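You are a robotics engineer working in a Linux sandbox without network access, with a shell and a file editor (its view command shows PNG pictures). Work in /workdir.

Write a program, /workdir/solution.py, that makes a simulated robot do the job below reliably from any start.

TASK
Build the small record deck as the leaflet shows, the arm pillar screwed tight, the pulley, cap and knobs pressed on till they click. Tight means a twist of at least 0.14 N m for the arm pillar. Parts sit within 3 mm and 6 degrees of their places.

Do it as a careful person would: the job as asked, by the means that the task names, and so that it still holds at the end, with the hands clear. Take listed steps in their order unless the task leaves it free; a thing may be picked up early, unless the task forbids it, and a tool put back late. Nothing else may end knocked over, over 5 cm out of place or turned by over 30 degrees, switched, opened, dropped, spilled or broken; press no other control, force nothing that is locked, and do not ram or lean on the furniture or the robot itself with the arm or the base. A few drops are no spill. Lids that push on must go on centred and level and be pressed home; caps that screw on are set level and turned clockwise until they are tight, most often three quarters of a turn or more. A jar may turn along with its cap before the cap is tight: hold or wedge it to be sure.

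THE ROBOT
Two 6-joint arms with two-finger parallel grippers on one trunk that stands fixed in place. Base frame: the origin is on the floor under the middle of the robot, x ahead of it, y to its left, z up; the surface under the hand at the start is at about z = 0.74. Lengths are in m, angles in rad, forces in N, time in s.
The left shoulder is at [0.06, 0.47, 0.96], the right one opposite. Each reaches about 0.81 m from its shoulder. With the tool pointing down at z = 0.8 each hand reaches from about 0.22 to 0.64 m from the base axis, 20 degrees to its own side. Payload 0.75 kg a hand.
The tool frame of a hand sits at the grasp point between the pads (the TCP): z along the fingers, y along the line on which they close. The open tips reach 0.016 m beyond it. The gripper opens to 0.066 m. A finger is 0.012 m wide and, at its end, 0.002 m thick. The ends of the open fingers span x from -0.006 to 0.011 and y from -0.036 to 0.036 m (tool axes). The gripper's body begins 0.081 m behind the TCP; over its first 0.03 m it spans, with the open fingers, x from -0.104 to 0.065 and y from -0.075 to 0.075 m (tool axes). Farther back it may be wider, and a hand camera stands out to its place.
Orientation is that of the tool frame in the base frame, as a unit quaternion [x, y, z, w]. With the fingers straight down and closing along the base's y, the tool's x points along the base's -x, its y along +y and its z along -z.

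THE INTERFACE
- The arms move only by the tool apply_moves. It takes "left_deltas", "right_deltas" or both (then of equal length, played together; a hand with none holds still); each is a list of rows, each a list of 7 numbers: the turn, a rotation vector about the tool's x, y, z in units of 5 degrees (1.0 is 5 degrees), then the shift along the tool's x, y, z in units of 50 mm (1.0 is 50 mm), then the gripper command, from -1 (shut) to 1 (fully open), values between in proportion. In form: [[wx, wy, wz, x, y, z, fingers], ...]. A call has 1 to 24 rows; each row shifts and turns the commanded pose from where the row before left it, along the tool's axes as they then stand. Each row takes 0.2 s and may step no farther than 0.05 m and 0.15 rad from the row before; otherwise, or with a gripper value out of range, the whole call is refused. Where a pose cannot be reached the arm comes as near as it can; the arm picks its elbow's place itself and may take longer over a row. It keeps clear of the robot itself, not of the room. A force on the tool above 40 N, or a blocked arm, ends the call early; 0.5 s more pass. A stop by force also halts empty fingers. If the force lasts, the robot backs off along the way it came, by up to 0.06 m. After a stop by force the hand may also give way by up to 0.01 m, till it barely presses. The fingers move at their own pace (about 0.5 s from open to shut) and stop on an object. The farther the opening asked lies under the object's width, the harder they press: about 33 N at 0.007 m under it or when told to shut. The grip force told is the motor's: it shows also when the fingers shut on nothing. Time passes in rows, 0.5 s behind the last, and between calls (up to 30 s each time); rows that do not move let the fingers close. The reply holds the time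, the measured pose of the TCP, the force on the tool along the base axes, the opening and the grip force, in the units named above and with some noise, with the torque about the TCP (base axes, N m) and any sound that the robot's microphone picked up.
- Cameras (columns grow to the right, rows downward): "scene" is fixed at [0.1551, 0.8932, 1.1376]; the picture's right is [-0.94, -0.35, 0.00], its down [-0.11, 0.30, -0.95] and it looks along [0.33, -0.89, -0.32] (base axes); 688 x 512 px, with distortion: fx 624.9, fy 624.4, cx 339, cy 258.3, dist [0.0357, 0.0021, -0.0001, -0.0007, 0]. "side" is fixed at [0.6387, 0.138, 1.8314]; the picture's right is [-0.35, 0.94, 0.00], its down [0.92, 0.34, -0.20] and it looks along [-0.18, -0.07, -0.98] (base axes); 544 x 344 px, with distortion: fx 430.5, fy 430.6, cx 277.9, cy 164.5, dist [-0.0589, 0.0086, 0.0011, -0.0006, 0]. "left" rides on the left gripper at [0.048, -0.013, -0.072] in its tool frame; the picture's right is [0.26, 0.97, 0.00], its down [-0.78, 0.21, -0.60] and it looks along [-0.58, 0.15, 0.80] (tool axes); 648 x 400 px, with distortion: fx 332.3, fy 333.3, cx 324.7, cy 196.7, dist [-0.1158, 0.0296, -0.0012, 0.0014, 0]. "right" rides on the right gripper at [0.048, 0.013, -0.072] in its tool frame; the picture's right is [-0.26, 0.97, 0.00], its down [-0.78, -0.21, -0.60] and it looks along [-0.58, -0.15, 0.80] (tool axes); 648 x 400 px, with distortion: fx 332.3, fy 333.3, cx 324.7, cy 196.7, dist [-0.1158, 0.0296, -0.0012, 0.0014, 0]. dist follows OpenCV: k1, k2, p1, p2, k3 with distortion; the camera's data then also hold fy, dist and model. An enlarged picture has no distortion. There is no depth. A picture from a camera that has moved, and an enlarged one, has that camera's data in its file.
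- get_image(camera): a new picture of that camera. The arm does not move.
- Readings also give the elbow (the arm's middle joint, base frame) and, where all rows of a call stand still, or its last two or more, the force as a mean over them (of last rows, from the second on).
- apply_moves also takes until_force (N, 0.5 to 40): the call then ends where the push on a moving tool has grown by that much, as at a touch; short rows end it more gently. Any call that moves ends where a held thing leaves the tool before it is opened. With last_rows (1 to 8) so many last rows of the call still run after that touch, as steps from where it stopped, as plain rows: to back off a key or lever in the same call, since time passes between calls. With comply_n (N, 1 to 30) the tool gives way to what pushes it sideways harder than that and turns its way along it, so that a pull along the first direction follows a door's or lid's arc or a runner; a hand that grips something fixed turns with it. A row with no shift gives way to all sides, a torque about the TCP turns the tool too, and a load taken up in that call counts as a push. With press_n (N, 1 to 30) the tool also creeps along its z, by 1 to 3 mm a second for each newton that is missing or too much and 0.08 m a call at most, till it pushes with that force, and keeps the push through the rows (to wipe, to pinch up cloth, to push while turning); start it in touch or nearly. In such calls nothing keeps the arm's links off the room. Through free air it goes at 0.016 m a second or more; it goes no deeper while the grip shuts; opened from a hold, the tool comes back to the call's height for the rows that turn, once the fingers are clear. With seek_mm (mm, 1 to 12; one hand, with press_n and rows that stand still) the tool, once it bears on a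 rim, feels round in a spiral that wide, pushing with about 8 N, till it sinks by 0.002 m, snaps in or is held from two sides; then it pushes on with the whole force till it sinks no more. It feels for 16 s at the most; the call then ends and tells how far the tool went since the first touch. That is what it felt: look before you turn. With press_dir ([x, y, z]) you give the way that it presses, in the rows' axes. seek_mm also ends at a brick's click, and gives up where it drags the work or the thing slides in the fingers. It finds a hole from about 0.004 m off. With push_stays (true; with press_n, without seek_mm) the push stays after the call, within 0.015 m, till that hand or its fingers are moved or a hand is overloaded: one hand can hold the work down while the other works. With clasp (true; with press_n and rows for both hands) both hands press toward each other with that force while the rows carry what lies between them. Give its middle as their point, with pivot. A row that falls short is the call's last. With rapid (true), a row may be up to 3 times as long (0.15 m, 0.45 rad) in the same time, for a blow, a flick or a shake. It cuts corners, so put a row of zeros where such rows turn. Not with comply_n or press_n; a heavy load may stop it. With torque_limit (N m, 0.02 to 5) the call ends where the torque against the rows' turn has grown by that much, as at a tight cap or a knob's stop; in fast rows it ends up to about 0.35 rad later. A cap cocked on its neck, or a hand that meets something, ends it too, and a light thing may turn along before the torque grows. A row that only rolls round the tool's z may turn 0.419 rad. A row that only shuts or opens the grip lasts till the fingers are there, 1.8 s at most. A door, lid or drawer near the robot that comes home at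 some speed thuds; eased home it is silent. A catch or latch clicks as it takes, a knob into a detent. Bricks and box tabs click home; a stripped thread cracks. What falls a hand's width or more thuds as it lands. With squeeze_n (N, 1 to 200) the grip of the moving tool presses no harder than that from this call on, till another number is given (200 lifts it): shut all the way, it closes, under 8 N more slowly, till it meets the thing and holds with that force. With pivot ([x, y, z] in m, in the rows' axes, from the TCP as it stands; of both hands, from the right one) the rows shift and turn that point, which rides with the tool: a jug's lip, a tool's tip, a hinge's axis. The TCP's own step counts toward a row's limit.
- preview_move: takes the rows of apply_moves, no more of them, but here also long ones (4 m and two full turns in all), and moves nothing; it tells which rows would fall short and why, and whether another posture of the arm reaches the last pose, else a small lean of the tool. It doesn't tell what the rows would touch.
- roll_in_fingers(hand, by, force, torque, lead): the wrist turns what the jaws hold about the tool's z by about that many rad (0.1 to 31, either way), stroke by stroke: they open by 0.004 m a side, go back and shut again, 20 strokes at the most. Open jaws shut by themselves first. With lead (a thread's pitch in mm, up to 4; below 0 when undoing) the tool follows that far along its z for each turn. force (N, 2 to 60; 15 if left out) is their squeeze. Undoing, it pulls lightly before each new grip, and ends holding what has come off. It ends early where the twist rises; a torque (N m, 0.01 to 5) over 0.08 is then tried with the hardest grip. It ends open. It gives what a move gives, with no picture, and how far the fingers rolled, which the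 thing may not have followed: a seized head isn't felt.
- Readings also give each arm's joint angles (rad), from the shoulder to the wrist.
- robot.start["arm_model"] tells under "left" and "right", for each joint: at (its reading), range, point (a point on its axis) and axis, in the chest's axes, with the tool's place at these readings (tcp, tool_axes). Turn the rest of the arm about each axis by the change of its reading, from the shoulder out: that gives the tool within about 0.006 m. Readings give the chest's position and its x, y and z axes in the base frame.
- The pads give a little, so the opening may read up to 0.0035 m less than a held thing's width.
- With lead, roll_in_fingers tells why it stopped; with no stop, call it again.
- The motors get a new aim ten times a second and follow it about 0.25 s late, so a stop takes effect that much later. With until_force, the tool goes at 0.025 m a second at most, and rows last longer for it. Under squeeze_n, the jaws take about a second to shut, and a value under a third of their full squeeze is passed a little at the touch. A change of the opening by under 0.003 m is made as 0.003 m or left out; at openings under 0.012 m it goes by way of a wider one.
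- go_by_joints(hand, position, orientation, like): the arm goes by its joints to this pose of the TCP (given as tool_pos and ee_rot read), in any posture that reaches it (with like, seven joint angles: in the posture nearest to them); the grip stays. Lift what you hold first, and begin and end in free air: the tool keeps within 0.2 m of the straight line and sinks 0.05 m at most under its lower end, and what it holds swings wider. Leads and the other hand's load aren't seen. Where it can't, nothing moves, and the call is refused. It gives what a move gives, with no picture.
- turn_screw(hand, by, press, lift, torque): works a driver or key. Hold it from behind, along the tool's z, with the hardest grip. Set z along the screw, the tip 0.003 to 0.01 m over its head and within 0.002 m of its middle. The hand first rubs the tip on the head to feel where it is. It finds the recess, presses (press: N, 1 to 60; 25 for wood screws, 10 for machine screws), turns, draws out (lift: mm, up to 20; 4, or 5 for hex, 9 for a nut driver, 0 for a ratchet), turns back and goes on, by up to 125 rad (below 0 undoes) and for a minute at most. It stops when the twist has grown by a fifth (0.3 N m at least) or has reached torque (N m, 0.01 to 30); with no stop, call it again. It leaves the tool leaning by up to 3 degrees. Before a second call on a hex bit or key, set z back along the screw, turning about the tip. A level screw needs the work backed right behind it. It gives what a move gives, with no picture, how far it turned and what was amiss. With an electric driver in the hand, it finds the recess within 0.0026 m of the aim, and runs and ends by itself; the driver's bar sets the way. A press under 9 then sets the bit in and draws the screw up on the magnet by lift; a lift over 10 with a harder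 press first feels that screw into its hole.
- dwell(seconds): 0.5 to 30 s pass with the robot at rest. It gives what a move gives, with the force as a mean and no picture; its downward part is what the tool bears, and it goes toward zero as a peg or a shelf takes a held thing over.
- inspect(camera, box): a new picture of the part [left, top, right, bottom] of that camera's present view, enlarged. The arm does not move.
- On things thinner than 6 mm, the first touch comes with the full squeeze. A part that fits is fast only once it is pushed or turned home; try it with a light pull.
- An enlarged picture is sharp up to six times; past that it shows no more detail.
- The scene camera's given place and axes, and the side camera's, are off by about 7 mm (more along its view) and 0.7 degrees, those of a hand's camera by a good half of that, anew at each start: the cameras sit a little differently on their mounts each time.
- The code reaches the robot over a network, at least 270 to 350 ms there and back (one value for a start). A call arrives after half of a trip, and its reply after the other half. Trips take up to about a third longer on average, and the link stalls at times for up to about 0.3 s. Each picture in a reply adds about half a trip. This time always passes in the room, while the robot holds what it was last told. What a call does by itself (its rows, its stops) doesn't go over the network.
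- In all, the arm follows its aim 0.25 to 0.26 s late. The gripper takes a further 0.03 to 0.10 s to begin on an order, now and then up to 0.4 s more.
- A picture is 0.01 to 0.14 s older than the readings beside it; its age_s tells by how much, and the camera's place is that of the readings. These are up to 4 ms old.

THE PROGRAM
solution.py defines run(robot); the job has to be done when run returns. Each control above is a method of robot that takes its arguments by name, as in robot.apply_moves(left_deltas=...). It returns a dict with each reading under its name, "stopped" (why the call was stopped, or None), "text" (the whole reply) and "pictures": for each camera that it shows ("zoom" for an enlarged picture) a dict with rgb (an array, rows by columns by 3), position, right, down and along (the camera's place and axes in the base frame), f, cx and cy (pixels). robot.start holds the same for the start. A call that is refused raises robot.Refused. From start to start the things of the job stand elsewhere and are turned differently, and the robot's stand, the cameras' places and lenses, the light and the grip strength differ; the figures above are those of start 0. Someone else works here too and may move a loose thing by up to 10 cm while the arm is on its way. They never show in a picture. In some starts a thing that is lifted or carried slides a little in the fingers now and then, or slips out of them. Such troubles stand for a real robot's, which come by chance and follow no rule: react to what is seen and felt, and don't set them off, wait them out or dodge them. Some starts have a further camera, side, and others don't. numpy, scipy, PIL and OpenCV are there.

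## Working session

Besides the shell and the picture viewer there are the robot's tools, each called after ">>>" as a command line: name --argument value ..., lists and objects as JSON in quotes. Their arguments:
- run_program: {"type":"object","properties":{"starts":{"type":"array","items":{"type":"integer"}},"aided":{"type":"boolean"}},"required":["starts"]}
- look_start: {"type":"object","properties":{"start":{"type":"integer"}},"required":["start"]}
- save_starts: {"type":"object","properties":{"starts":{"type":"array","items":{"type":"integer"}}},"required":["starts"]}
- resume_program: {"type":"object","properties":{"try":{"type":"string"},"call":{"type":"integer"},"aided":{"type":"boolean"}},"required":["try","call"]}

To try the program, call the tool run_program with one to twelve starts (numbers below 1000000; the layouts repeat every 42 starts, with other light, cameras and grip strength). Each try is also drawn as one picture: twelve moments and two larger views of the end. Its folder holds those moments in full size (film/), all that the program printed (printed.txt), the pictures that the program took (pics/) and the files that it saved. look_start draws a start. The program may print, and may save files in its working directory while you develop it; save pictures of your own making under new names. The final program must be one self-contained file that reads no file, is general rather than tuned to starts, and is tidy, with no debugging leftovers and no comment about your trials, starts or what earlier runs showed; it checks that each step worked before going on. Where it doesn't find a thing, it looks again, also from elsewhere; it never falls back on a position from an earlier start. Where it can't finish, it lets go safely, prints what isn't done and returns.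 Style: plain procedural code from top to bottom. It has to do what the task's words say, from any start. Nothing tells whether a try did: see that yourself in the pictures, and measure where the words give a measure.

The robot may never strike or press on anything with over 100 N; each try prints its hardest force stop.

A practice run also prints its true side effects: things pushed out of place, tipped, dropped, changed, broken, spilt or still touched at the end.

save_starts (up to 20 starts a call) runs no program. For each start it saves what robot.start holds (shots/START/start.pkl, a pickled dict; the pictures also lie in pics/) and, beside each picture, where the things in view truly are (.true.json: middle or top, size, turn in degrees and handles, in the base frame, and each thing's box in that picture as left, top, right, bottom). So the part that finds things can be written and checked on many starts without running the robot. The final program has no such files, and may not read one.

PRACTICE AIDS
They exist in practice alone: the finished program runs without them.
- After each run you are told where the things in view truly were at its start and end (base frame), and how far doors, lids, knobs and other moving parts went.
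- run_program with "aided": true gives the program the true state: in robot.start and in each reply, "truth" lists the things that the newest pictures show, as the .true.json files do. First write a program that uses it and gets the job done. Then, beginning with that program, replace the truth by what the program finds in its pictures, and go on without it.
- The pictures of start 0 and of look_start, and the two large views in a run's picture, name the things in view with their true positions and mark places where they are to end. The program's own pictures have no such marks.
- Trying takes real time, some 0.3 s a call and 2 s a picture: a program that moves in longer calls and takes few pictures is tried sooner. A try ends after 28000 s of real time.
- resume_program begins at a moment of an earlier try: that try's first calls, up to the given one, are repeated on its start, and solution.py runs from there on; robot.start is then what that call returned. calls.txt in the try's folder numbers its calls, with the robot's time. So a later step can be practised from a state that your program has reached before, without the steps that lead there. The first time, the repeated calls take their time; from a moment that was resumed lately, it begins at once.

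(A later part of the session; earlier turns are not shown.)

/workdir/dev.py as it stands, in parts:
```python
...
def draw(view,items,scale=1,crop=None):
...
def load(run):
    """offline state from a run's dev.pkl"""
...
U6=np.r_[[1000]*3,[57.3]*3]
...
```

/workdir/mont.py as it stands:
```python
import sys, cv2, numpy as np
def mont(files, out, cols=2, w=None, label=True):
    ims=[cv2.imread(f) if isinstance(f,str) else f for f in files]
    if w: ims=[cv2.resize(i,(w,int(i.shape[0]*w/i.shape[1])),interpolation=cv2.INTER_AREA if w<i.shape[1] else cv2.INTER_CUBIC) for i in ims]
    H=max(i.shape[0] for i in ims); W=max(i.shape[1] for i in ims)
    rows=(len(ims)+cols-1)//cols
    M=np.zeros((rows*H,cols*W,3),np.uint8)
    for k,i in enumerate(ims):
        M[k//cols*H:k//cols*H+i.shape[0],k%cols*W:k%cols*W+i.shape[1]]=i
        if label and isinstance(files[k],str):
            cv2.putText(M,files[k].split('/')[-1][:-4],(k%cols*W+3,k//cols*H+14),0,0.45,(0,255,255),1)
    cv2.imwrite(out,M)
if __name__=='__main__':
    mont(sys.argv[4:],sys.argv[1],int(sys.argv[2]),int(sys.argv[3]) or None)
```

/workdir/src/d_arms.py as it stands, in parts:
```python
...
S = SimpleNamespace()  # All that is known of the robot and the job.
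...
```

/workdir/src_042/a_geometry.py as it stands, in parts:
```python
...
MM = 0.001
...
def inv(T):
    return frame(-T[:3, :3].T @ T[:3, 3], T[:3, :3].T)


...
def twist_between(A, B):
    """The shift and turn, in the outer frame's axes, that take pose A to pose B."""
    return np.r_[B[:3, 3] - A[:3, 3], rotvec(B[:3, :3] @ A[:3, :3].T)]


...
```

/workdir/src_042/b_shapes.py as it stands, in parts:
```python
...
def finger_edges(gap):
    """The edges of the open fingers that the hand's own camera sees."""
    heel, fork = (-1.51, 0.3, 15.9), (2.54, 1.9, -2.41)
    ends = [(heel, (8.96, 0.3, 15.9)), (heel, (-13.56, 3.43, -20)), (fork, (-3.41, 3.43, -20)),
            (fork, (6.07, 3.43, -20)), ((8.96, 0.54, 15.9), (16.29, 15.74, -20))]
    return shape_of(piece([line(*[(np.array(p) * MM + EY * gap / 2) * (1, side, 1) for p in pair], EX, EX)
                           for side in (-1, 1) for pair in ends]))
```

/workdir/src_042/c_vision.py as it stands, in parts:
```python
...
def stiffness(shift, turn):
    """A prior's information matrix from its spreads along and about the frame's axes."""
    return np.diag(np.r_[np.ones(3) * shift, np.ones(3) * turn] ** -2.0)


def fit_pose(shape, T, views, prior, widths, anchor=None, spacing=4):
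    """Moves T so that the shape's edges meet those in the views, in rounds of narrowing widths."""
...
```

```bash
cd /workdir && cat > tmp/c.py <<'EOF'
from dev import *
import sys
calls=pickle.load(open('runs/045_start159/calls.pkl','rb'))
for k in list(range(499,516))+list(range(937,957)):
    name,kw,r=calls[k]
    if name!='apply_moves': print(k+1,name); continue
    rows=kw.get('left_deltas')
    print(k+1,len(rows) if rows else 'R',np.array(r['left_tool_pos'])*1000,np.delete(r['left_joint angles'],2),r['left_ft_force'],r['left_finger_gap'],r['t'],(r['stopped'] or '')[:30])
EOF
./py tmp/c.py; grep -vE "close |slide |measure plinth|plinth plinth" runs/045_start157/log.txt | cut -c1-260 | sed -n '/3platter/,$p'
```

```text
500 6 [616.8 243.8 782.6] [0.216 0.827 1.543 1.6   0.532 1.011] [-5.5, 2.5, 2.4] 0.0486 961.1 
501 6 [625.9 235.1 779.5] [0.229 0.862 1.485 1.583 0.525 1.049] [-5.9, 1.9, 4.4] 0.0486 963.1 
502 2 [626.9 234.8 779.5] [0.23  0.864 1.484 1.592 0.525 1.042] [-4.7, 1.4, 6.4] 0.0486 964.3 
503 2 [628.4 234.4 779.4] [0.23  0.867 1.48  1.607 0.525 1.033] [-5.5, 2.0, 7.4] 0.0486 965.7 
504 2 [628.5 234.1 779.3] [0.23  0.869 1.485 1.637 0.525 1.009] [4.8, -0.8, 8.1] 0.0486 966.9 
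505 2 [627.3 233.4 778.9] [0.23  0.867 1.496 1.677 0.529 0.976] [3.7, -1.9, 11.6] 0.0486 968.1 
506 2 [626.4 233.6 779.1] [0.232 0.867 1.503 1.695 0.531 0.958] [3.7, -0.9, 11.9] 0.0486 969.3 
507 2 [626.2 233.4 779.2] [0.232 0.867 1.504 1.7   0.531 0.951] [1.2, 0.2, 16.8] 0.0486 970.5 
508 2 [626.2 233.4 779.2] [0.232 0.867 1.504 1.703 0.531 0.946] [-2.8, 1.0, 22.9] 0.0486 971.7 
509 2 [626.4 233.4 779.3] [0.232 0.867 1.504 1.707 0.531 0.942] [-7.7, 3.4, 26.8] 0.0486 972.9 
510 2 [626.7 233.8 779.4] [0.232 0.867 1.504 1.709 0.529 0.942] [-3.4, 0.7, 27.6] 0.0365 974.3 
511 6 [622.8 234.4 779.5] [0.232 0.857 1.52  1.696 0.529 0.942] [6.9, -3.0, 2.4] 0.0365 976.4 
512 9 [618.1 236.8 779.6] [0.232 0.84  1.534 1.641 0.52  0.99 ] [0.0, -0.2, -4.7] 0.0365 978.9 
513 3 [618.5 237.  779.9] [0.232 0.841 1.536 1.658 0.518 0.969] [-1.8, -0.2, 10.8] 0.0365 980.4 
514 2 [617.8 236.6 780. ] [0.23  0.843 1.536 1.656 0.529 0.962] [-2.1, 0.1, 11.6] 0.0486 981.7 
515 10 [591.5 259.1 780.9] [0.195 0.77  1.674 1.674 0.55  0.874] [4.9, -2.3, -2.2] 0.0486 984.5 
516 24 [ 368.7  434.5 1119.1] [ 0.044 -0.363  1.782  0.112  1.395  0.065] [3.6, -0.4, 2.7] 0.0486 990.3 
938 6 [533.3 237.5 794.1] [ 0.689  0.681  1.874 -1.824  0.682 -0.757] [-3.6, 1.6, 2.8] 0.0486 1856.8 
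939 2 [535.7 237.5 792.3] [ 0.686  0.688  1.866 -1.826  0.679 -0.759] [-4.3, 3.6, 1.9] 0.0486 1858.0 
940 6 [546.5 239.6 787.8] [ 0.667  0.714  1.831 -1.836  0.668 -0.766] [-3.7, 2.4, 4.6] 0.0486 1860.0 
941 2 [547.7 238.4 787.5] [ 0.667  0.719  1.827 -1.843  0.668 -0.757] [-3.3, 2.1, 6.9] 0.0486 1861.2 
942 2 [549.8 237.4 787.2] [ 0.665  0.724  1.82  -1.859  0.67  -0.742] [-4.7, 3.0, 10.9] 0.0486 1862.3 
943 2 [549.9 237.5 787.1] [ 0.663  0.726  1.826 -1.883  0.674 -0.723] [1.8, -2.8, 8.4] 0.0483 1863.5 
944 2 [549.3 237.9 786.9] [ 0.661  0.724  1.834 -1.909  0.674 -0.705] [4.9, -5.1, 10.9] 0.0483 1864.8 
945 2 [548.8 241.2 786.7] [ 0.658  0.723  1.847 -1.93   0.682 -0.681] [2.6, -2.5, 14.2] 0.0486 1865.9 
946 2 [547.7 241.7 786.9] [ 0.66   0.723  1.85  -1.93   0.689 -0.674] [2.4, -1.0, 14.2] 0.0486 1867.1 
947 2 [546.5 240.7 786.6] [ 0.665  0.724  1.852 -1.936  0.698 -0.663] [3.0, -1.2, 16.0] 0.0486 1868.3 
948 2 [546.5 239.3 786.6] [ 0.668  0.726  1.848 -1.93   0.7   -0.668] [-2.4, 2.3, 18.3] 0.0486 1869.6 
949 2 [547.  240.9 786.7] [ 0.667  0.728  1.847 -1.923  0.705 -0.67 ] [-5.2, 5.6, 19.6] 0.0365 1871.0 
950 6 [544.  240.  787.4] [ 0.67   0.717  1.854 -1.899  0.688 -0.698] [16.3, -6.7, -4.2] 0.0365 1873.0 
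951 9 [541.1 240.  793.4] [ 0.672  0.691  1.862 -1.861  0.674 -0.73 ] [14.0, -10.8, -9.5] 0.0365 1875.6 
952 inspect
953 24 [591.6 -44.3 863.6] [ 0.826  1.124  0.588 -0.372  0.623 -2.803] [-3.0, 17.9, 1.8] 0.0365 1882.5 
954 4 [593.8 -43.6 843.2] [ 0.822  1.148  0.611 -0.401  0.565 -2.737] [9.5, 5.2, 6.6] 0.0365 1884.1 
955 inspect
956 get_image
957 24 [575.3  95.2 869.6] [ 0.866  1.176  0.459 -0.855  1.426 -1.772] [-5.0, 5.3, -3.3] 0.0365 1891.5 
 171  536 CHECKPOINT 3platter 171
 176  547 #83 examine platter merit 0.75 edge 0.80 n 1202 at [520.82 140.77 769.03] axis [-0.  0.  1.] 
 176  548 #84 plan platter  ('left', 48, np.float64(0.27), np.float64(1.32))
 179  555 #85 measure platter merit 0.72 edge 0.85 n 401 moved [ 0.91  1.41 -0.37  0.36 -0.3   0.  ] 
 184  566 #90 closed platter  [36.4   0.25 -0.15  0.5 ]
 187  581 #91 measure platter merit 0.73 edge 0.83 n 302 moved [-1.19  0.19 -0.69  0.12 -0.42  0.04] 
 187  581 #92 measure platter merit 0.73 edge 0.83 n 299 moved [-1.2   0.19 -0.69  0.1  -0.41  0.07] 
 190  594 #93 measure platter merit 0.76 edge 0.86 n 298 moved [-1.02  0.75 -0.65 -0.28 -0.31 -0.02] 
 190  594 #94 measure platter merit 0.76 edge 0.86 n 298 moved [-1.02  0.73 -0.69 -0.3  -0.32 -0.04] 
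 193  606 #95 measure platter merit 0.75 edge 0.85 n 303 moved [ 0.59 -0.29  0.19 -0.12 -0.28  0.01] 
 193  607 #96 measure platter merit 0.75 edge 0.85 n 304 moved [ 0.59 -0.28  0.19 -0.12 -0.27  0.02] 
 193  607 #97 tilt platter  0.452213684067375
 193  607 #98 SETBACK plinth  platter: provoked
 193  607 #99 ease plinth  (np.float64(0.25392064143716), np.float64(0.07485330115011202), array([-0.96,  1.09,  0.67,  0.36,  0.58,  2.68]), array([-0.96,  1.09,  0.45,  0.76,  2.04,  1.18]))
 196  624   ! apply_moves stopped in row 5 (left hand): the force on the tool passed its limit at 40 N (the readings are from after the stop); the commanded pose is now the measured one stops so far: 1, the hardest at 40 N | stopped in row 5 (left hand): the f
 196  624 #100 SETBACK plinth  platter: the arm was stopped
 197  626   ! apply_moves stopped in row 5 (left hand): the force on the tool passed its limit at 40 N (the readings are from after the stop); the commanded pose is now the measured one stops so far: 2, the hardest at 40 N | stopped in row 5 (left hand): the f
 197  626 #101 SETBACK plinth  platter: the arm was stopped
 213  681 #109 board plinth  [ 1.31 -0.63 -0.1   0.    0.   -0.28]
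 273  934 #115 examine platter merit 0.75 edge 0.79 n 1209 at [602.76 207.17 769.6 ] axis [0. 0. 1.] 
 273  935 #116 plan platter  ('left', 54, np.float64(0.29), np.float64(1.35))
 276  942 #117 measure platter merit 0.70 edge 0.82 n 387 moved [ 0.76  1.82 -0.3   0.59 -0.39  0.  ] 
 281  951 #122 closed platter  [36.4   0.14  0.21  0.88]
 284  967 #123 measure platter merit 0.75 edge 0.88 n 272 moved [-1.98 -0.31 -0.04 -0.18  0.33  0.05] 
 284  967 #124 measure platter merit 0.75 edge 0.88 n 272 moved [-1.97 -0.31 -0.05 -0.18  0.32  0.09] 
 287  980 #125 measure platter merit 0.76 edge 0.88 n 271 moved [-1.93  0.84  0.   -0.05  0.45 -0.01] 
 287  981 #126 measure platter merit 0.76 edge 0.88 n 271 moved [-1.93  0.84  0.01 -0.05  0.46 -0.03] 
 290  989 #127 measure platter merit 0.74 edge 0.85 n 301 moved [ 0.62 -0.2   0.17 -0.12 -0.23  0.02] 
 290  990 #128 measure platter merit 0.73 edge 0.85 n 301 moved [ 0.62 -0.2   0.17 -0.12 -0.23  0.03] 
 290  990 #129 tilt platter  0.20983618076629296
 290  990 #130 SETBACK plinth  platter: provoked again
 290  990 #131 ease plinth  (np.float64(0.2489110219586883), np.float64(0.08079589531747455), array([-1.02,  1.09,  0.73,  0.79,  0.55,  2.16]), array([-1.02,  1.09,  0.45,  0.92,  2.  ,  1.31]))
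 293 1005   ! apply_moves stopped in row 5 (left hand): the force on the tool passed its limit at 40 N (the readings are from after the stop); the commanded pose is now the measured one stops so far: 3, the hardest at 40 N | stopped in row 5 (left hand): the f
 293 1005 #132 SETBACK plinth  platter: the arm was stopped
 294 1008   ! apply_moves stopped in row 5 (left hand): the force on the tool passed its limit at 40 N (the readings are from after the stop); the commanded pose is now the measured one stops so far: 4, the hardest at 40 N | stopped in row 5 (left hand): the f
 294 1008 #133 SETBACK plinth  platter: the arm was stopped
 310 1060 #141 board plinth  [-0.74  0.44  0.25  0.    0.    0.11]
 339 1151 #147 examine platter merit 0.77 edge 0.80 n 1049 at [482.73  77.99 787.54] axis [-0.    0.22  0.97] 
 339 1152 #148 plan platter  ('left', 42, np.float64(0.26), np.float64(1.4))
 342 1159 #149 measure platter merit 0.72 edge 0.85 n 396 moved [ 0.47  0.84 -1.04  0.39 -0.15  0.04] 
 346 1167 #153 closed platter  [36.7  -0.57  0.28  1.29]
 349 1180 #154 measure platter merit 0.73 edge 0.85 n 315 moved [-1.37 -0.72 -0.48 -0.22 -0.1   0.05] 
 349 1180 #155 measure platter merit 0.73 edge 0.85 n 316 moved [-1.37 -0.72 -0.48 -0.22 -0.1   0.07] 
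 352 1192 #156 measure platter merit 0.73 edge 0.84 n 314 moved [-1.5   1.01 -0.68 -0.17  0.24  0.01] 
 352 1192 #157 measure platter merit 0.73 edge 0.84 n 315 moved [-1.51  1.01 -0.68 -0.17  0.24  0.01] 
 355 1203 #158 measure platter merit 0.73 edge 0.83 n 317 moved [ 0.69 -0.4   0.25 -0.17 -0.35  0.01] 
 355 1203 #159 measure platter merit 0.73 edge 0.83 n 317 moved [ 0.7  -0.4   0.27 -0.17 -0.35  0.01] 
 355 1203 #160 tilt platter  0.15830611473580966
 365 1243 #172 tried platter  [-0.11  0.15 -0.   -0.43  1.45  1.51  0.14]
 373 1266 #174 measure platter merit 0.64 edge 0.76 n 720 moved [ 0.21  0.03  0.71 -0.18 -0.18 -0.  ] 
 373 1266 #175 seated platter  [-25.21   7.98   4.71]
 373 1266 #176 error platter  [0.71 0.19 0.25]
```

```bash
cd /workdir && cat src/g_looking.py; grep -h calibrated runs/04[245]*/log.txt runs/037*/log.txt | cut -c1-120
```

```text
# ---------------------------------------------------------------- looking and calibrating

SIGHT_SLOPE = 27 * DEG  # The middle of what the fingers leave free, as an angle from the tool's axis.
CALIBRATION_VIEWS = ((0.3, 0, 0.6, 0), (0.27, -0.9, 0.5, 0.35), (0.24, -1.7, 0.3, 0.3), (0.22, 0, 0.95, 0),
                     (0.26, 0.9, 0.5, -0.35), (0.24, 1.7, 0.3, -0.3), (0.2, 0, 0.55, 0))
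VIEW_SPREADS = np.r_[[0.3 * MM] * 3, [0.12 * DEG] * 3]


def tool_turned(azimuth, tilt, lean=0.0):
    """The tool's axes with the fingers tilted from straight down toward the azimuth and leant sideways."""
    return rot(EZ * azimuth) @ rot(-EY * tilt) @ rot(EX * lean) @ np.diag([-1.0, 1, -1])


def outlook(arm, tool):
    """What the hand's camera would have before it with the tool at this pose."""
    view = SimpleNamespace(**vars(arm.lens), arm=arm, pan=np.eye(4), carried=[(fingers(arm.gap), np.eye(4))])
    view.carried += [(arm.held.shape, arm.grasp)] if arm.held else []
    place_view(view, tool)
    return view


def shot(arm, points=None):
    """A picture from a hand's camera: its whole view, or an enlarged part round these points."""
    view = outlook(arm, true_tool(arm))
    if points is None:
        picture = listen(S.robot.get_image(camera=arm.name))["pictures"][arm.name]
        arm.q = joints_at(arm, given_camera(picture) @ inv(arm.given_mount), arm.q)
    else:
        pixels, size = project(view, points)[0], np.array(view.rgb.shape[1::-1])
        half = size / 2 * np.clip((np.ptp(pixels, axis=0) / size).max() * 1.1 + 0.03, 0.25, 0.95)
        middle = np.clip((pixels.min(0) + pixels.max(0)) / 2, half, size - half)
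        box = [int(value) for value in np.r_[middle - half, middle + half]]
        picture = listen(S.robot.inspect(camera=arm.name, box=box))["pictures"]["zoom"]
        camera = chain(arm, arm.q)[0] @ arm.given_mount
        arm.q = joints_at(arm, frame(picture["position"], camera[:3, :3]) @ inv(arm.given_mount), arm.q)
        view.pan = frame(R=(inv(chain(arm, arm.q)[0] @ arm.given_mount) @ given_camera(picture))[:3, :3])
    view = SimpleNamespace(**{**vars(view), **vars(make_view(picture)), "q": arm.q})
    place_view(view, true_tool(arm))
    return view


def place_view(view, tool):
    view.tool, view.pose = tool, tool @ view.arm.mount @ view.pan
    view.blockers = [(shape, tool @ T) for shape, T in view.carried]


def facing(view, things):
    """The view with these further things hiding what lies behind them."""
    return SimpleNamespace(**{**vars(view), "blockers": view.blockers + things})


def fit_mount(arm, views):
    """Finds how the camera sits on the hand from its pictures of the open fingers."""
    views = [SimpleNamespace(**{**vars(view), "pose": arm.given_mount, "blockers": []}) for view in views]
    shape, eye = finger_edges(arm.gap), arm.given_mount[:3, 3]
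    lever = np.eye(6)
    lever[:3, 3:] = np.cross(eye, np.eye(3))
    prior = lever.T @ stiffness(4 * MM, 0.25 * DEG) @ lever
    found = [hit for depth in np.arange(-20, 21, 2) * MM for view in views
             for hit in shift_search(shape, frame(arm.given_mount[:3, 2] * depth), view, 13 * MM, 0.7 * MM)]
    fits = [fit_pose(shape, frame(T[:3, 3]), views, prior, np.array([3, 2, 1, 0.7, 0.5, 0.3]) * MM, np.eye(4))
            for _, T in sorted(found, key=lambda hit: -hit[0])[:12]]
    arm.mount = inv(max(fits, key=lambda fit: fit.score).pose) @ arm.given_mount


def sighting_slopes(arm, q, point):
    """How a thing at this point, seen from the hand, seems to shift and turn with each term of the calibration."""
    tool, axes, points = chain(arm, q + joint_errors(arm, q, S.calibration))
    joints = np.c_[np.cross(axes, point - points), axes].T
    turns = np.c_[np.cross(tool[:3, :3].T, point - tool[:3, 3]), tool[:3, :3].T].T
    slopes = np.zeros((6, len(S.calibration)))
    slopes[:, arm.state] = np.c_[joints, joints[:, 1:] * gravity_levers(arm, q),
                                 np.r_[tool[:3, :3], np.zeros((3, 3))], turns]
    return slopes


PLINTH_SLOPES = np.c_[np.zeros((6, 2 * len(ARM_SPREADS))), np.eye(6)[:, [0, 1, 2, 5]]]


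def view_jitter(view, point):
    """The covariance that play in the joints adds to a pose measured from the hand."""
    lever = np.eye(6)
    lever[:3, 3:] = np.cross(point - view.tool[:3, 3], np.eye(3))
    return lever @ np.diag(VIEW_SPREADS ** 2) @ lever.T


def solve_calibration():
    """Fits the calibration to all sightings of the plinth; odd ones count for little."""
    mean, prior = S.prior[0], np.linalg.inv(S.prior[1])
    for tolerance in (3000, 300, 30, 30):
        information, gradient = prior.copy(), prior @ (mean - S.calibration)
        for seen in S.sightings:
            miss = twist_between(plinth_pose(), true_tool(seen.arm, seen.q) @ seen.in_hand)
            slopes = PLINTH_SLOPES - sighting_slopes(seen.arm, seen.q, plinth_pose()[:3, 3])
            weighted = slopes.T @ seen.weight / (1 + miss @ seen.weight @ miss / tolerance)
            information, gradient = information + weighted @ slopes, gradient + weighted @ miss
        S.doubt = np.linalg.inv(information)
        S.calibration = S.calibration + S.doubt @ gradient


def loosen_plinth(shift, turn):
    """Allows for the plinth having been moved by about this much since it was last seen."""
    more = np.zeros(len(S.calibration))
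    more[PLINTH_STATE] = shift, shift, 0, turn
    S.doubt = (S.doubt + S.doubt.T) / 2 + np.diag(more ** 2)
    S.prior, S.sightings = (S.calibration.copy(), S.doubt), []


def sight_plinth(view, things=(), least=0.42):
    """Fits the plinth in a view, feeds that into the calibration and lays the view where the plinth says it was."""
    shape, expected = SHAPES["plinth"], plinth_pose()
    place_view(view, true_tool(view.arm, view.q))
    slopes, jitter = PLINTH_SLOPES - sighting_slopes(view.arm, view.q, expected[:3, 3]), view_jitter(view, expected[:3, 3])
    spread, clear = slopes @ S.doubt @ slopes.T + jitter, facing(view, list(things))
    fit = fit_near(shape, expected, clear, spread)
    if S.parts:
        note('plinth', None, fit, [clear], expected)
    if fit.score < least or fit.count < 60:
        return False
    free = fit_pose(shape, fit.pose, [clear], stiffness(10 * MM, 0.1), [0.3 * MM])
    S.sightings = [seen for seen in S.sightings if seen.rgb is not view.rgb] + [SimpleNamespace(
        arm=view.arm, q=view.q, rgb=view.rgb, in_hand=inv(view.tool) @ free.pose,
        weight=np.linalg.inv(np.linalg.inv(free.information) + jitter))]
    solve_calibration()
    place_view(view, plinth_pose() @ inv(fit.pose) @ view.tool)
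    return True


def fit_near(shape, expected, view, spread):
    """The best fit of a shape whose pose is known to within this covariance, from several starting poses."""
    spread = (spread + spread.T) / 2
    prior, starts = np.linalg.inv(spread), [expected]
    levers = (shape.corners ** 2).sum(1)
    reach, farthest = np.sqrt(np.trace(spread[:3, :3]) + np.trace(spread[3:, 3:]) * np.array([levers.mean(), levers.max()]) / 2)
    if farthest > 2.5 * MM:
        count = int(min(60, farthest / (0.5 * MM)))
        variances, axes = np.linalg.eigh(spread[3:, 3:])
        loosest = spread[:, 3:] @ axes[:, 2] / np.sqrt(variances[2])
        draws = np.random.default_rng(0).multivariate_normal(np.zeros(6), spread, count) * 0.7
        draws += np.outer(np.linspace(-2.5, 2.5, count) - draws[:, 3:] @ axes[:, 2] / np.sqrt(variances[2]), loosest)
        found = [hit for draw in draws for hit in shift_search(shape, nudged(expected, draw), view, 2 * reach, min(2 * MM, reach / 4))]
        starts += [T for _, T in sorted(found, key=lambda hit: -hit[0])[:6]]
    widths = np.array([w * MM for w in (4, 2.5, 1.5, 1, 0.7, 0.4, 0.3) if w * MM < 1.5 * reach + 0.5 * MM])
    fits = [fit_pose(shape, T, [view], prior, widths if T is expected else widths[widths < max(1.6 * MM, reach / 4)], expected)
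            for T in starts]
    return max(fits, key=lambda fit: fit.score)


def search_plinth(view, tilt):
    """The best fit of the plinth in this view, whose axes may be off by about `tilt`: round where it stood,
    and turned any way if it has not been seen before."""
    covered, seen, last = any(part.name == "platter" and part.mounted for part in S.parts), S.board is not None, plinth_pose()
    shape, found = PLINTH_WITH_PLATTER if covered else SHAPES["plinth"], []
    for shift in [(x, y, 0) for x in (-0.07, 0, 0.07) for y in (-0.135, -0.045, 0.045, 0.135)]:
        for turn in np.arange(-40, 41, 4) if seen else np.arange(0, 180, 5):
            found += shift_search(shape, shifted(last @ frame(R=rot(EZ * turn * DEG)), shift), view, 0.04, 4 * MM)
    widths, prior = np.array([8, 5, 3, 2, 1.2, 0.8, 0.5]) * MM, stiffness(0.03, (tilt, tilt, 0.1))
    fits = []
    for _, T in sorted(found, key=lambda hit: -hit[0])[:40 if seen else 20]:
        for turn in (0,) if seen else (0, np.pi):
            flat = frame(on_level(view, project(view, T[:3, 3])[0], last[2, 3])[0], rot(EZ * (heading(T[:3, 0]) + turn)))
            fits.append(fit_pose(shape, flat, [view], prior, widths))
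    return max(fits, key=lambda fit: fit.score * min(1, fit.count / 200))


def viewpoint(arm, ground, target, distance, turn, slope, lean=0.0):
    """The free tool pose nearest to one that sees the target from this far, with the line of sight this far
    turned from the arm's own heading and sloped from the vertical."""
    outward, options = heading(target - arm.shoulder), []
    sight = np.array([-np.sin(SIGHT_SLOPE), 0, np.cos(SIGHT_SLOPE)])
    for more_turn in (0, -0.4, 0.4, -0.8, 0.8, -1.3, 1.3):
        for more_slope in np.arange(-0.3, 0.8, 0.1):
            for farther in (0, 0.03, 0.07):
                R = tool_turned(outward + turn + more_turn, slope + more_slope - SIGHT_SLOPE, lean)
                T = frame(target - R @ (arm.mount[:3, 3] + sight * (distance + farther)), R)
                options.append((abs(more_turn) + 2 * abs(more_slope) + 10 * farther, T))
    poses = np.array([T for _, T in sorted(options, key=lambda option: option[0])])
    poses = poses[within_reach(arm, poses, 0.03)]
    poses = poses[clearance(ground, poses, hand_points(FULL_GAP)[0], ROOMY) > 0.012]
    return poses[0] if len(poses) else None


def look_from(arm, T, points=None):
    arm.opening = arm.opening if arm.held else FULL_GAP
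    go(arm, T)
    return shot(arm, points)


def plinth_seen_by(camera):
    """Roughly where the plinth stands, wherever that is, as the scene camera or a hand's camera shows it."""
    for arm in S.arms:
        if arm.name == camera:
            T = viewpoint(arm, ground_map(bodies()), plinth_pose()[:3, 3], 0.38, S.random.uniform(-0.3, 0.3), 0.6)
            return search_plinth(look_from(arm, T), 0.06 if S.board is None else 0.005).pose
    for arm in S.arms:
        park(arm)
    return search_plinth(make_view(S.robot.get_image(camera=camera)["pictures"][camera]), 0.012).pose


def start_up(robot):
    S.robot, S.reading, S.board, S.parts, S.arms = robot, robot.start, None, [], []
    S.random, S.plinth_sure = np.random.default_rng(0), False
    for n, name in enumerate(("left", "right")):
        arm = SimpleNamespace(name=name, shoulder=SHOULDERS[name], held=None, grasp=None, mishaps=0, opening=FULL_GAP,
                              state=slice(n * len(ARM_SPREADS), (n + 1) * len(ARM_SPREADS)))
        arm.lens = make_view(robot.start["pictures"][name])
        arm.given_mount = arm.mount = inv(read_tool(arm)) @ arm.lens.pose
        S.arms.append(arm)
    take_reading(robot.start)
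    for arm in S.arms:
        arm.lag, arm.aim = USUAL_LAG.copy(), arm.q - USUAL_LAG - FRICTION_BAND / 2


def calibrate(camera):
    """Finds the plinth with this camera and then, from many views of it, how far each arm's readings are off."""
    height = TABLE_HEIGHT + BOARD_THICKNESS + PLINTH_TOP
    S.board, S.calibration = None, np.r_[np.zeros(2 * len(ARM_SPREADS)), 0.49, -0.02, height, 0]
    S.doubt = np.diag(np.r_[ARM_SPREADS, ARM_SPREADS, PLINTH_SPREADS] ** 2)
    coarse = plinth_seen_by(camera)
    S.calibration[PLINTH_STATE] = *coarse[:2, 3], height, heading(coarse[:3, 0])
    loosen_plinth(0, 0)
    views = []
    for arm in S.arms[::-1]:
        poses = [viewpoint(arm, ground_map(bodies()), plinth_pose()[:3, 3], *way) for way in CALIBRATION_VIEWS]
        own = [look_from(arm, T) for T in poses if T is not None]
        fit_mount(arm, own)
        views += own
        for view in own:
            sight_plinth(view)
    scores = [sum(fit_pose(SHAPES["plinth"], plinth_pose() @ turn, [view], stiffness(1 * MM, 0.005), [1 * MM, 0.5 * MM]).score
                  for view in views) for turn in (np.eye(4), END_FOR_END)]
    if scores[1] > scores[0]:
        for state in (S.calibration, S.prior[0]):
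            state[-1] += np.pi
        S.sightings = []
    seen_by = [view.arm.name for view in views if sight_plinth(view)]
    note('calibrated', None, None, [], (scores, len(seen_by)))
    if min(seen_by.count(arm.name) for arm in S.arms) < 3:
        raise Setback("the plinth cannot be found")
    return views


def greenness(colours):
    return np.log((colours[:, 1] + 12) ** 2 / (colours[:, 0] + 12) / (colours[:, 2] + 12))


def green_patch(views):
    """Roughly where the board lies: the pose in which its outline takes in most green ground and least else,
    and as far as that leaves it open, nearest to the plinth."""
    step, height = 6 * MM, plinth_pose()[2, 3] - PLINTH_TOP
    points = np.moveaxis(np.mgrid[0.15:0.9:step, -0.75:0.75:step, height:1], 0, -1)[:, :, 0]
    sums, counts = np.zeros((2,) + points.shape[:2])
    for view in views:
        seen = np.linalg.norm(points - view.pose[:3, 3], axis=2) < 0.6
        seen[seen] = shown(view, points[seen])
        sums[seen] += greenness(sample(level(view, 1), project(view, points[seen])[0] / 2))
        counts[seen] += 1
    tints = sums[counts > 0] / counts[counts > 0]
    chart = np.sign(sums - counts * np.percentile(tints, (40, 95)).mean()).astype(np.float32)
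    offsets, options = np.moveaxis(np.mgrid[-50:51, -75:76, 0:1], 0, -1)[:, :, 0] * step, []
    for turn in np.arange(-110, -69, 1.5) * DEG:
        inside = (np.abs(offsets @ rot(EZ * turn))[..., :2] < BOARD.corners.max(0)[:2]).all(2)
        scores = cv2.filter2D(chart, -1, inside.astype(np.float32), borderType=cv2.BORDER_CONSTANT)
        scores -= 1000 * np.linalg.norm(points - plinth_pose()[:3, 3], axis=2)
        options.append((scores.max(), frame(points.reshape(-1, 3)[scores.argmax()], rot(EZ * turn))))
    return max(options, key=lambda option: option[0])[1]


def fit_board(views, before=None):
    """Fits the board's edges near where it was before, or else round the green patch."""
    views = [facing(view, [(SHAPES["plinth"], plinth_pose())]) for view in views]
    prior, widths = stiffness((0.05, 0.05, 0.002), (0.001, 0.001, 0.1)), np.array([10, 6, 3, 1.5, 0.8]) * MM
    best = fit_pose(BOARD, green_patch(views) if before is None else before, views, prior, widths, spacing=12).pose
    S.board = frame(best[:3, 3], rot(EZ * heading(best[:3, 0])))


def shown(view, points):
    pixels, depth = project(view, points)
    seen = in_picture(view, pixels) & (depth > 0.02)
    seen[seen] = unblocked(view, points[seen])
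    return seen


def survey(points, earlier=()):
    """Takes pictures till, with the earlier ones, they show each of these points from near and from several sides."""
    ground, things, options = ground_map(bodies()), bodies()[2:], []

    def covered(view):
        pixels = project(view, points)[0]
        return shown(facing(view, things), points) & in_picture(view, pixels, 30) & (
            np.linalg.norm(points - view.pose[:3, 3], axis=1) < 0.34)

    for target in points[np.unique(np.round(points[:, :2] / 0.09), axis=0, return_index=True)[1]]:
        for arm in S.arms:
            for turn in (-0.8, 0, 0.8) if norm((target - arm.shoulder)[:2]) < 0.72 and not arm.held else ():
                T = viewpoint(arm, ground, target, 0.23, turn + S.random.uniform(-0.2, 0.2), 0.4)
                options += [] if T is None else [(arm, T, covered(outlook(arm, T)))]
    counts, chosen = sum((covered(view) for view in earlier), np.zeros(len(points))), []
    while options:
        gains = [(0.3 ** counts)[seen & (counts < 3)].sum() for _, _, seen in options]
        if max(gains) < min(3.0, 0.03 * len(points)):
            break
        chosen.append(options.pop(int(np.argmax(gains))))
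        counts += chosen[-1][2]
    views = []
    for arm in sorted(S.arms, key=lambda arm: -np.abs(arm.q - PARKED).max()):
        poses = [T for own, T, _ in chosen if own is arm]
        while poses:
            nearest = np.argmin([np.abs((reading_for(arm, T) - arm.q) * (4, 3, 3, 1, 1, 1)).max() for T in poses])
            views.append(look_from(arm, poses.pop(nearest)))
            sight_plinth(views[-1], things[1:])
    return views


def table_points(margin=0.08):
    """Points a little above the ground, on the board and this far beyond its ends."""
    x, y = np.meshgrid(*[np.arange(-half, half + MM, 0.02) for half in (0.39 + margin, 0.17 + margin / 3)])
    points = carry(S.board, np.c_[x.ravel(), y.ravel(), 0 * x.ravel()])
    points[:, 2] = height_at(fixed_ground(), points) + 8 * MM
    return points


def look_round(camera):
    """Calibrates the arms, finds the board and returns views of all that lies round it."""
    views = calibrate(camera)
    for _ in range(2):
        fit_board(views)
        views += survey(table_points(), views)
    fit_board(views)
    return views
  32  126 #1 calibrated plinth  ([7.282119674967969, 4.443846144719037], 14)
  32  113 #1 calibrated plinth  ([6.269284446605011, 3.550657427065145], 14)
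  32  129 #1 calibrated plinth  ([9.83517093309886, 5.927671285870463], 14)
  32  122 #1 calibrated plinth  ([10.432162921187114, 6.471509673996767], 14)
  32  107 #1 calibrated plinth  ([10.394288235301167, 6.468415800024655], 14)
  32  127 #1 calibrated plinth  ([10.405192923753074, 6.19232498781812], 14)
  32  116 #1 calibrated plinth  ([9.814143111085736, 5.57775253658702], 14)
  32  127 #1 calibrated plinth  ([7.388400306503876, 4.453152363463324], 14)
  32   92 #1 calibrated plinth  ([7.543549095455933, 4.916681342413825], 14)
  32   91 #1 calibrated plinth  ([9.34355492136577, 5.9394683961760455], 14)
  32   91 #1 calibrated plinth  ([6.295181582139833, 3.955157354349397], 14)
  33   85 #1 calibrated plinth  ([7.792425283010523, 5.25283106395179], 14)
  32   89 #1 calibrated plinth  ([9.514925425381435, 6.281298206147236], 14)
  32   92 #1 calibrated plinth  ([10.805781315453793, 6.500163202605396], 14)
  32   88 #1 calibrated plinth  ([8.334759733270882, 5.174597056592338], 14)
  32   95 #1 calibrated plinth  ([7.644996265867708, 4.843574214237986], 14)
  33   90 #1 calibrated plinth  ([7.085289356091626, 4.559076676749003], 14)
  32   79 #1 calibrated plinth  ([10.07567560480999, 6.510849107548454], 14)
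  32   87 #1 calibrated plinth  ([9.311417050729377, 5.775355503195747], 14)
  32   80 #1 calibrated plinth  ([7.4084420184881195, 4.7033992144644605], 14)
  32   85 #1 calibrated plinth  ([9.397633882817058, 5.772384760309296], 14)
  33   91 #1 calibrated plinth  ([6.771878080433758, 4.153131099739734], 14)
  32   85 #1 calibrated plinth  ([9.443439119423827, 5.932736962188983], 14)
  32   79 #1 calibrated plinth  ([6.199479378403734, 3.8713956138613606], 14)
  32   84 #1 calibrated plinth  ([9.88202116334918, 6.140087203870529], 14)
  32   84 #1 calibrated plinth  ([6.255877607863116, 4.0000795540881064], 14)
  32   77 #1 calibrated plinth  ([8.512226682775692, 5.590993993638462], 14)
  32   83 #1 calibrated plinth  ([9.112300903460588, 5.335644972010874], 14)
```

```bash
cd /workdir && sed -n '/#320 plan/,/#332 SET/p' runs/045_start159/log.txt | cut -c1-200; ls runs/045_start159/n | sed -n '1,400p' | grep -E "^(32[01]|33[0-2]|0[0-9][0-9]_|29[0-9])" | head -80 | tr '\n' ' '; cat > tmp/c2.py <<'EOF'
from dev import *
import sys
calls=pickle.load(open('runs/045_start157/calls.pkl','rb'))
for k in list(range(191,200))+list(range(289,297)):
    name,kw,r=calls[k]
    if name!='apply_moves': print(k+1,name); continue
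    rows=kw.get('left_deltas')
    print(k+1,len(rows) if rows else 'R',np.array(r['left_tool_pos'])*1000,np.delete(r['left_joint angles'],2),r['left_ft_force'],r['left_moment'],r['left_finger_gap'],r['t'],(r['stopped'] or '')[:30])
EOF
./py tmp/c2.py
```

```text
 497 1411 #320 plan platter  ('left', 54, np.float64(0.63), np.float64(1.9))
 499 1416 #321 measure platter merit 0.73 edge 0.86 n 400 moved [-1.12 -0.36 -0.19  0.44  0.25  0.  ] 
 500 1417 #322 close plinth  [ 1.34 -0.26  1.45  1.81]
 501 1422 #323 close plinth  [-1.58  1.14 -2.59  3.25]
 502 1426 #324 close plinth  [-2.23  0.97 -2.97  2.62]
 503 1431 #325 close plinth  [-3.23  0.61 -3.48  1.62]
 504 1435 #326 close plinth  [-3.27  0.57 -3.47  1.41]
 505 1440 #327 close plinth  [-2.16  1.07 -3.01  1.46]
 506 1444 #328 close plinth  [-1.68  1.23 -2.76  2.18]
 507 1449 #329 close plinth  [-1.52  1.45 -2.84  2.22]
 508 1455 #330 close plinth  [-1.52  1.43 -2.83  2.23]
 510 1466 #331 closed platter  [36.5  -3.73  0.4   1.74]
 515 1509 #332 SETBACK plinth  platter: it does not come away
003_examine_spindle0.jpg 003_examine_spindle1.jpg 005_measure_spindle0.jpg 010_measure_spindle0.jpg 011_measure_spindle0.jpg 012_plinth_plinth0.jpg 013_plinth_plinth0.jpg 014_plinth_plinth0.jpg 015_plinth_plinth0.jpg 016_plinth_plinth0.jpg 017_examine_spindle0.jpg 017_examine_spindle1.jpg 019_measure_spindle0.jpg 025_measure_spindle0.jpg 026_measure_spindle0.jpg 027_measure_spindle0.jpg 028_measure_spindle0.jpg 030_examine_spindle0.jpg 030_examine_spindle1.jpg 032_measure_spindle0.jpg 037_measure_spindle0.jpg 038_measure_spindle0.jpg 039_measure_spindle0.jpg 040_measure_spindle0.jpg 041_plinth_plinth0.jpg 042_plinth_plinth0.jpg 043_measure_spindle0.jpg 044_measure_spindle0.jpg 294.pkl 294_plinth_plinth0.jpg 295.pkl 295_measure_spindle0.jpg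 298.pkl 298_examine_platter0.jpg 298_examine_platter1.jpg 321.pkl 321_measure_platter0.jpg 192 6 [ 508.6 -110.1  858.8] [ 0.965  1.086  0.674 -0.356  0.585 -2.681] [4.9, -7.7, -6.5] [0.15, 0.09, 0.04] 0.0364 417.7 
193 get_image
194 24 [536.7  33.3 937.7] [ 0.965  1.058  0.461 -0.817  1.405 -1.756] [0.3, -0.1, -5.7] [-0.08, 0.01, -0.08] 0.0364 424.4 
195 17 [452.3 119.1 943.5] [ 0.965  1.054  0.436 -0.757  2.028 -1.18 ] [-2.5, 3.1, -4.7] [-0.04, -0.07, -0.06] 0.0364 428.7 
196 24 [475.5 153.7 923. ] [ 0.871  1.011  0.565 -0.668  1.958 -1.056] [-8.1, 9.0, -5.1] [-0.15, 0.0, -0.04] 0.0364 430.6 stopped in row 5 (left hand): 
197 24 [487.4 186.4 903.9] [ 0.794  0.99   0.654 -0.604  1.927 -0.965] [-7.5, 6.5, -4.7] [-0.14, -0.05, -0.12] 0.0364 432.5 stopped in row 5 (left hand): 
198 24 [ 340.1  465.9 1164.6] [ 0.044 -0.445  1.695 -0.04   1.531 -0.005] [5.8, -1.0, 1.4] [0.01, 0.2, 0.0] 0.0364 438.4 
199 3 [ 332.3  468.4 1165.1] [ 0.03  -0.482  1.724 -0.033  1.517  0.023] [5.1, -0.6, 0.4] [0.06, 0.18, 0.01] 0.0364 439.8 
200 R [ 331.7  468.4 1164.5] [ 0.03  -0.485  1.728 -0.033  1.515  0.023] [4.0, -1.6, -0.5] [0.02, 0.14, 0.02] 0.0364 444.5 
290 get_image
291 24 [521.1  34.  960.5] [ 1.018  1.059  0.449 -0.962  1.491 -1.648] [3.4, -6.3, -3.4] [-0.11, 0.08, -0.11] 0.0364 608.0 
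292 13 [455.3 106.4 952.5] [ 1.018  1.061  0.464 -0.913  1.976 -1.288] [3.0, -4.7, -5.0] [-0.03, -0.06, -0.08] 0.0364 611.5 
293 24 [475.6 138.  922.8] [ 0.937  1.037  0.588 -0.833  1.916 -1.164] [-7.5, 9.1, -4.8] [-0.17, 0.06, -0.08] 0.0364 613.3 stopped in row 5 (left hand): 
294 24 [488.6 172.8 899.8] [ 0.859  1.011  0.691 -0.752  1.878 -1.061] [-7.6, 7.2, -4.9] [-0.15, 0.01, -0.05] 0.0364 615.3 stopped in row 5 (left hand): 
295 24 [ 365.6  459.  1156.1] [ 0.098 -0.333  1.623 -0.094  1.552 -0.093] [4.6, -1.3, 1.9] [0.11, 0.2, 0.0] 0.0364 621.1 
296 5 [ 332.8  470.3 1164.5] [ 0.01  -0.48   1.723 -0.017  1.518  0.01 ] [4.8, -1.0, 0.3] [0.05, 0.18, 0.02] 0.0364 622.9 
297 R [ 332.3  470.4 1164. ] [ 0.01  -0.482  1.726 -0.017  1.518  0.01 ] [4.0, -0.3, -0.6] [0.06, 0.14, 0.0] 0.0364 627.6 
```

```bash
cd /workdir && cat > tmp/m.py <<'EOF'
from dev import *
run=sys.argv[1]
d,views=load(run)
ims=[]
for arm in S.arms:
    own=[v for v in views if v.arm is arm][:7]
    print(arm.name,'mount-given',twist_between(arm.given_mount,arm.mount)*U6, 'in cam',(inv(arm.given_mount)@arm.mount)[:3,3]*1000, 'gap',own[0].gap)
    vs=[SimpleNamespace(**{**vars(v),'pose':arm.mount,'blockers':[]}) for v in own]
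    shape=finger_edges(own[0].gap)
    f=fit_pose(shape,np.eye(4),vs,stiffness(0.01*MM,0.0001),[0.3*MM]); print(' score',f.score,f.count)
    for k in (0,3):
        img=draw(vs[k],[(shape,np.eye(4))],2); ims.append(img)
cv2.imwrite('tmp/a.png',np.vstack([np.hstack(ims[:2]),np.hstack(ims[2:])])[::1,::1])
im=cv2.imread('tmp/a.png'); cv2.imwrite('tmp/a.png',cv2.resize(im,None,fx=0.7,fy=0.7,interpolation=cv2.INTER_AREA))
EOF
./py tmp/m.py 045_start159; python3 mont.py tmp/b.png 3 600 runs/045_start159/n/{005_measure_spindle0,010_measure_spindle0,011_measure_spindle0,321_measure_platter0,039_measure_spindle0,043_measure_spindle0}.jpg
```

```text
left mount-given [ 4.248  0.161 -7.504  0.096 -0.497  1.146] in cam [ 1.228  1.214 -8.45 ] gap 0.0661
 score 0.6628389294875808 1337
right mount-given [-0.99  -3.77   0.888 -0.155  0.08   0.055] in cam [-3.388  1.009  1.867] gap 0.0661
 score 0.7837123828107981 1456
```

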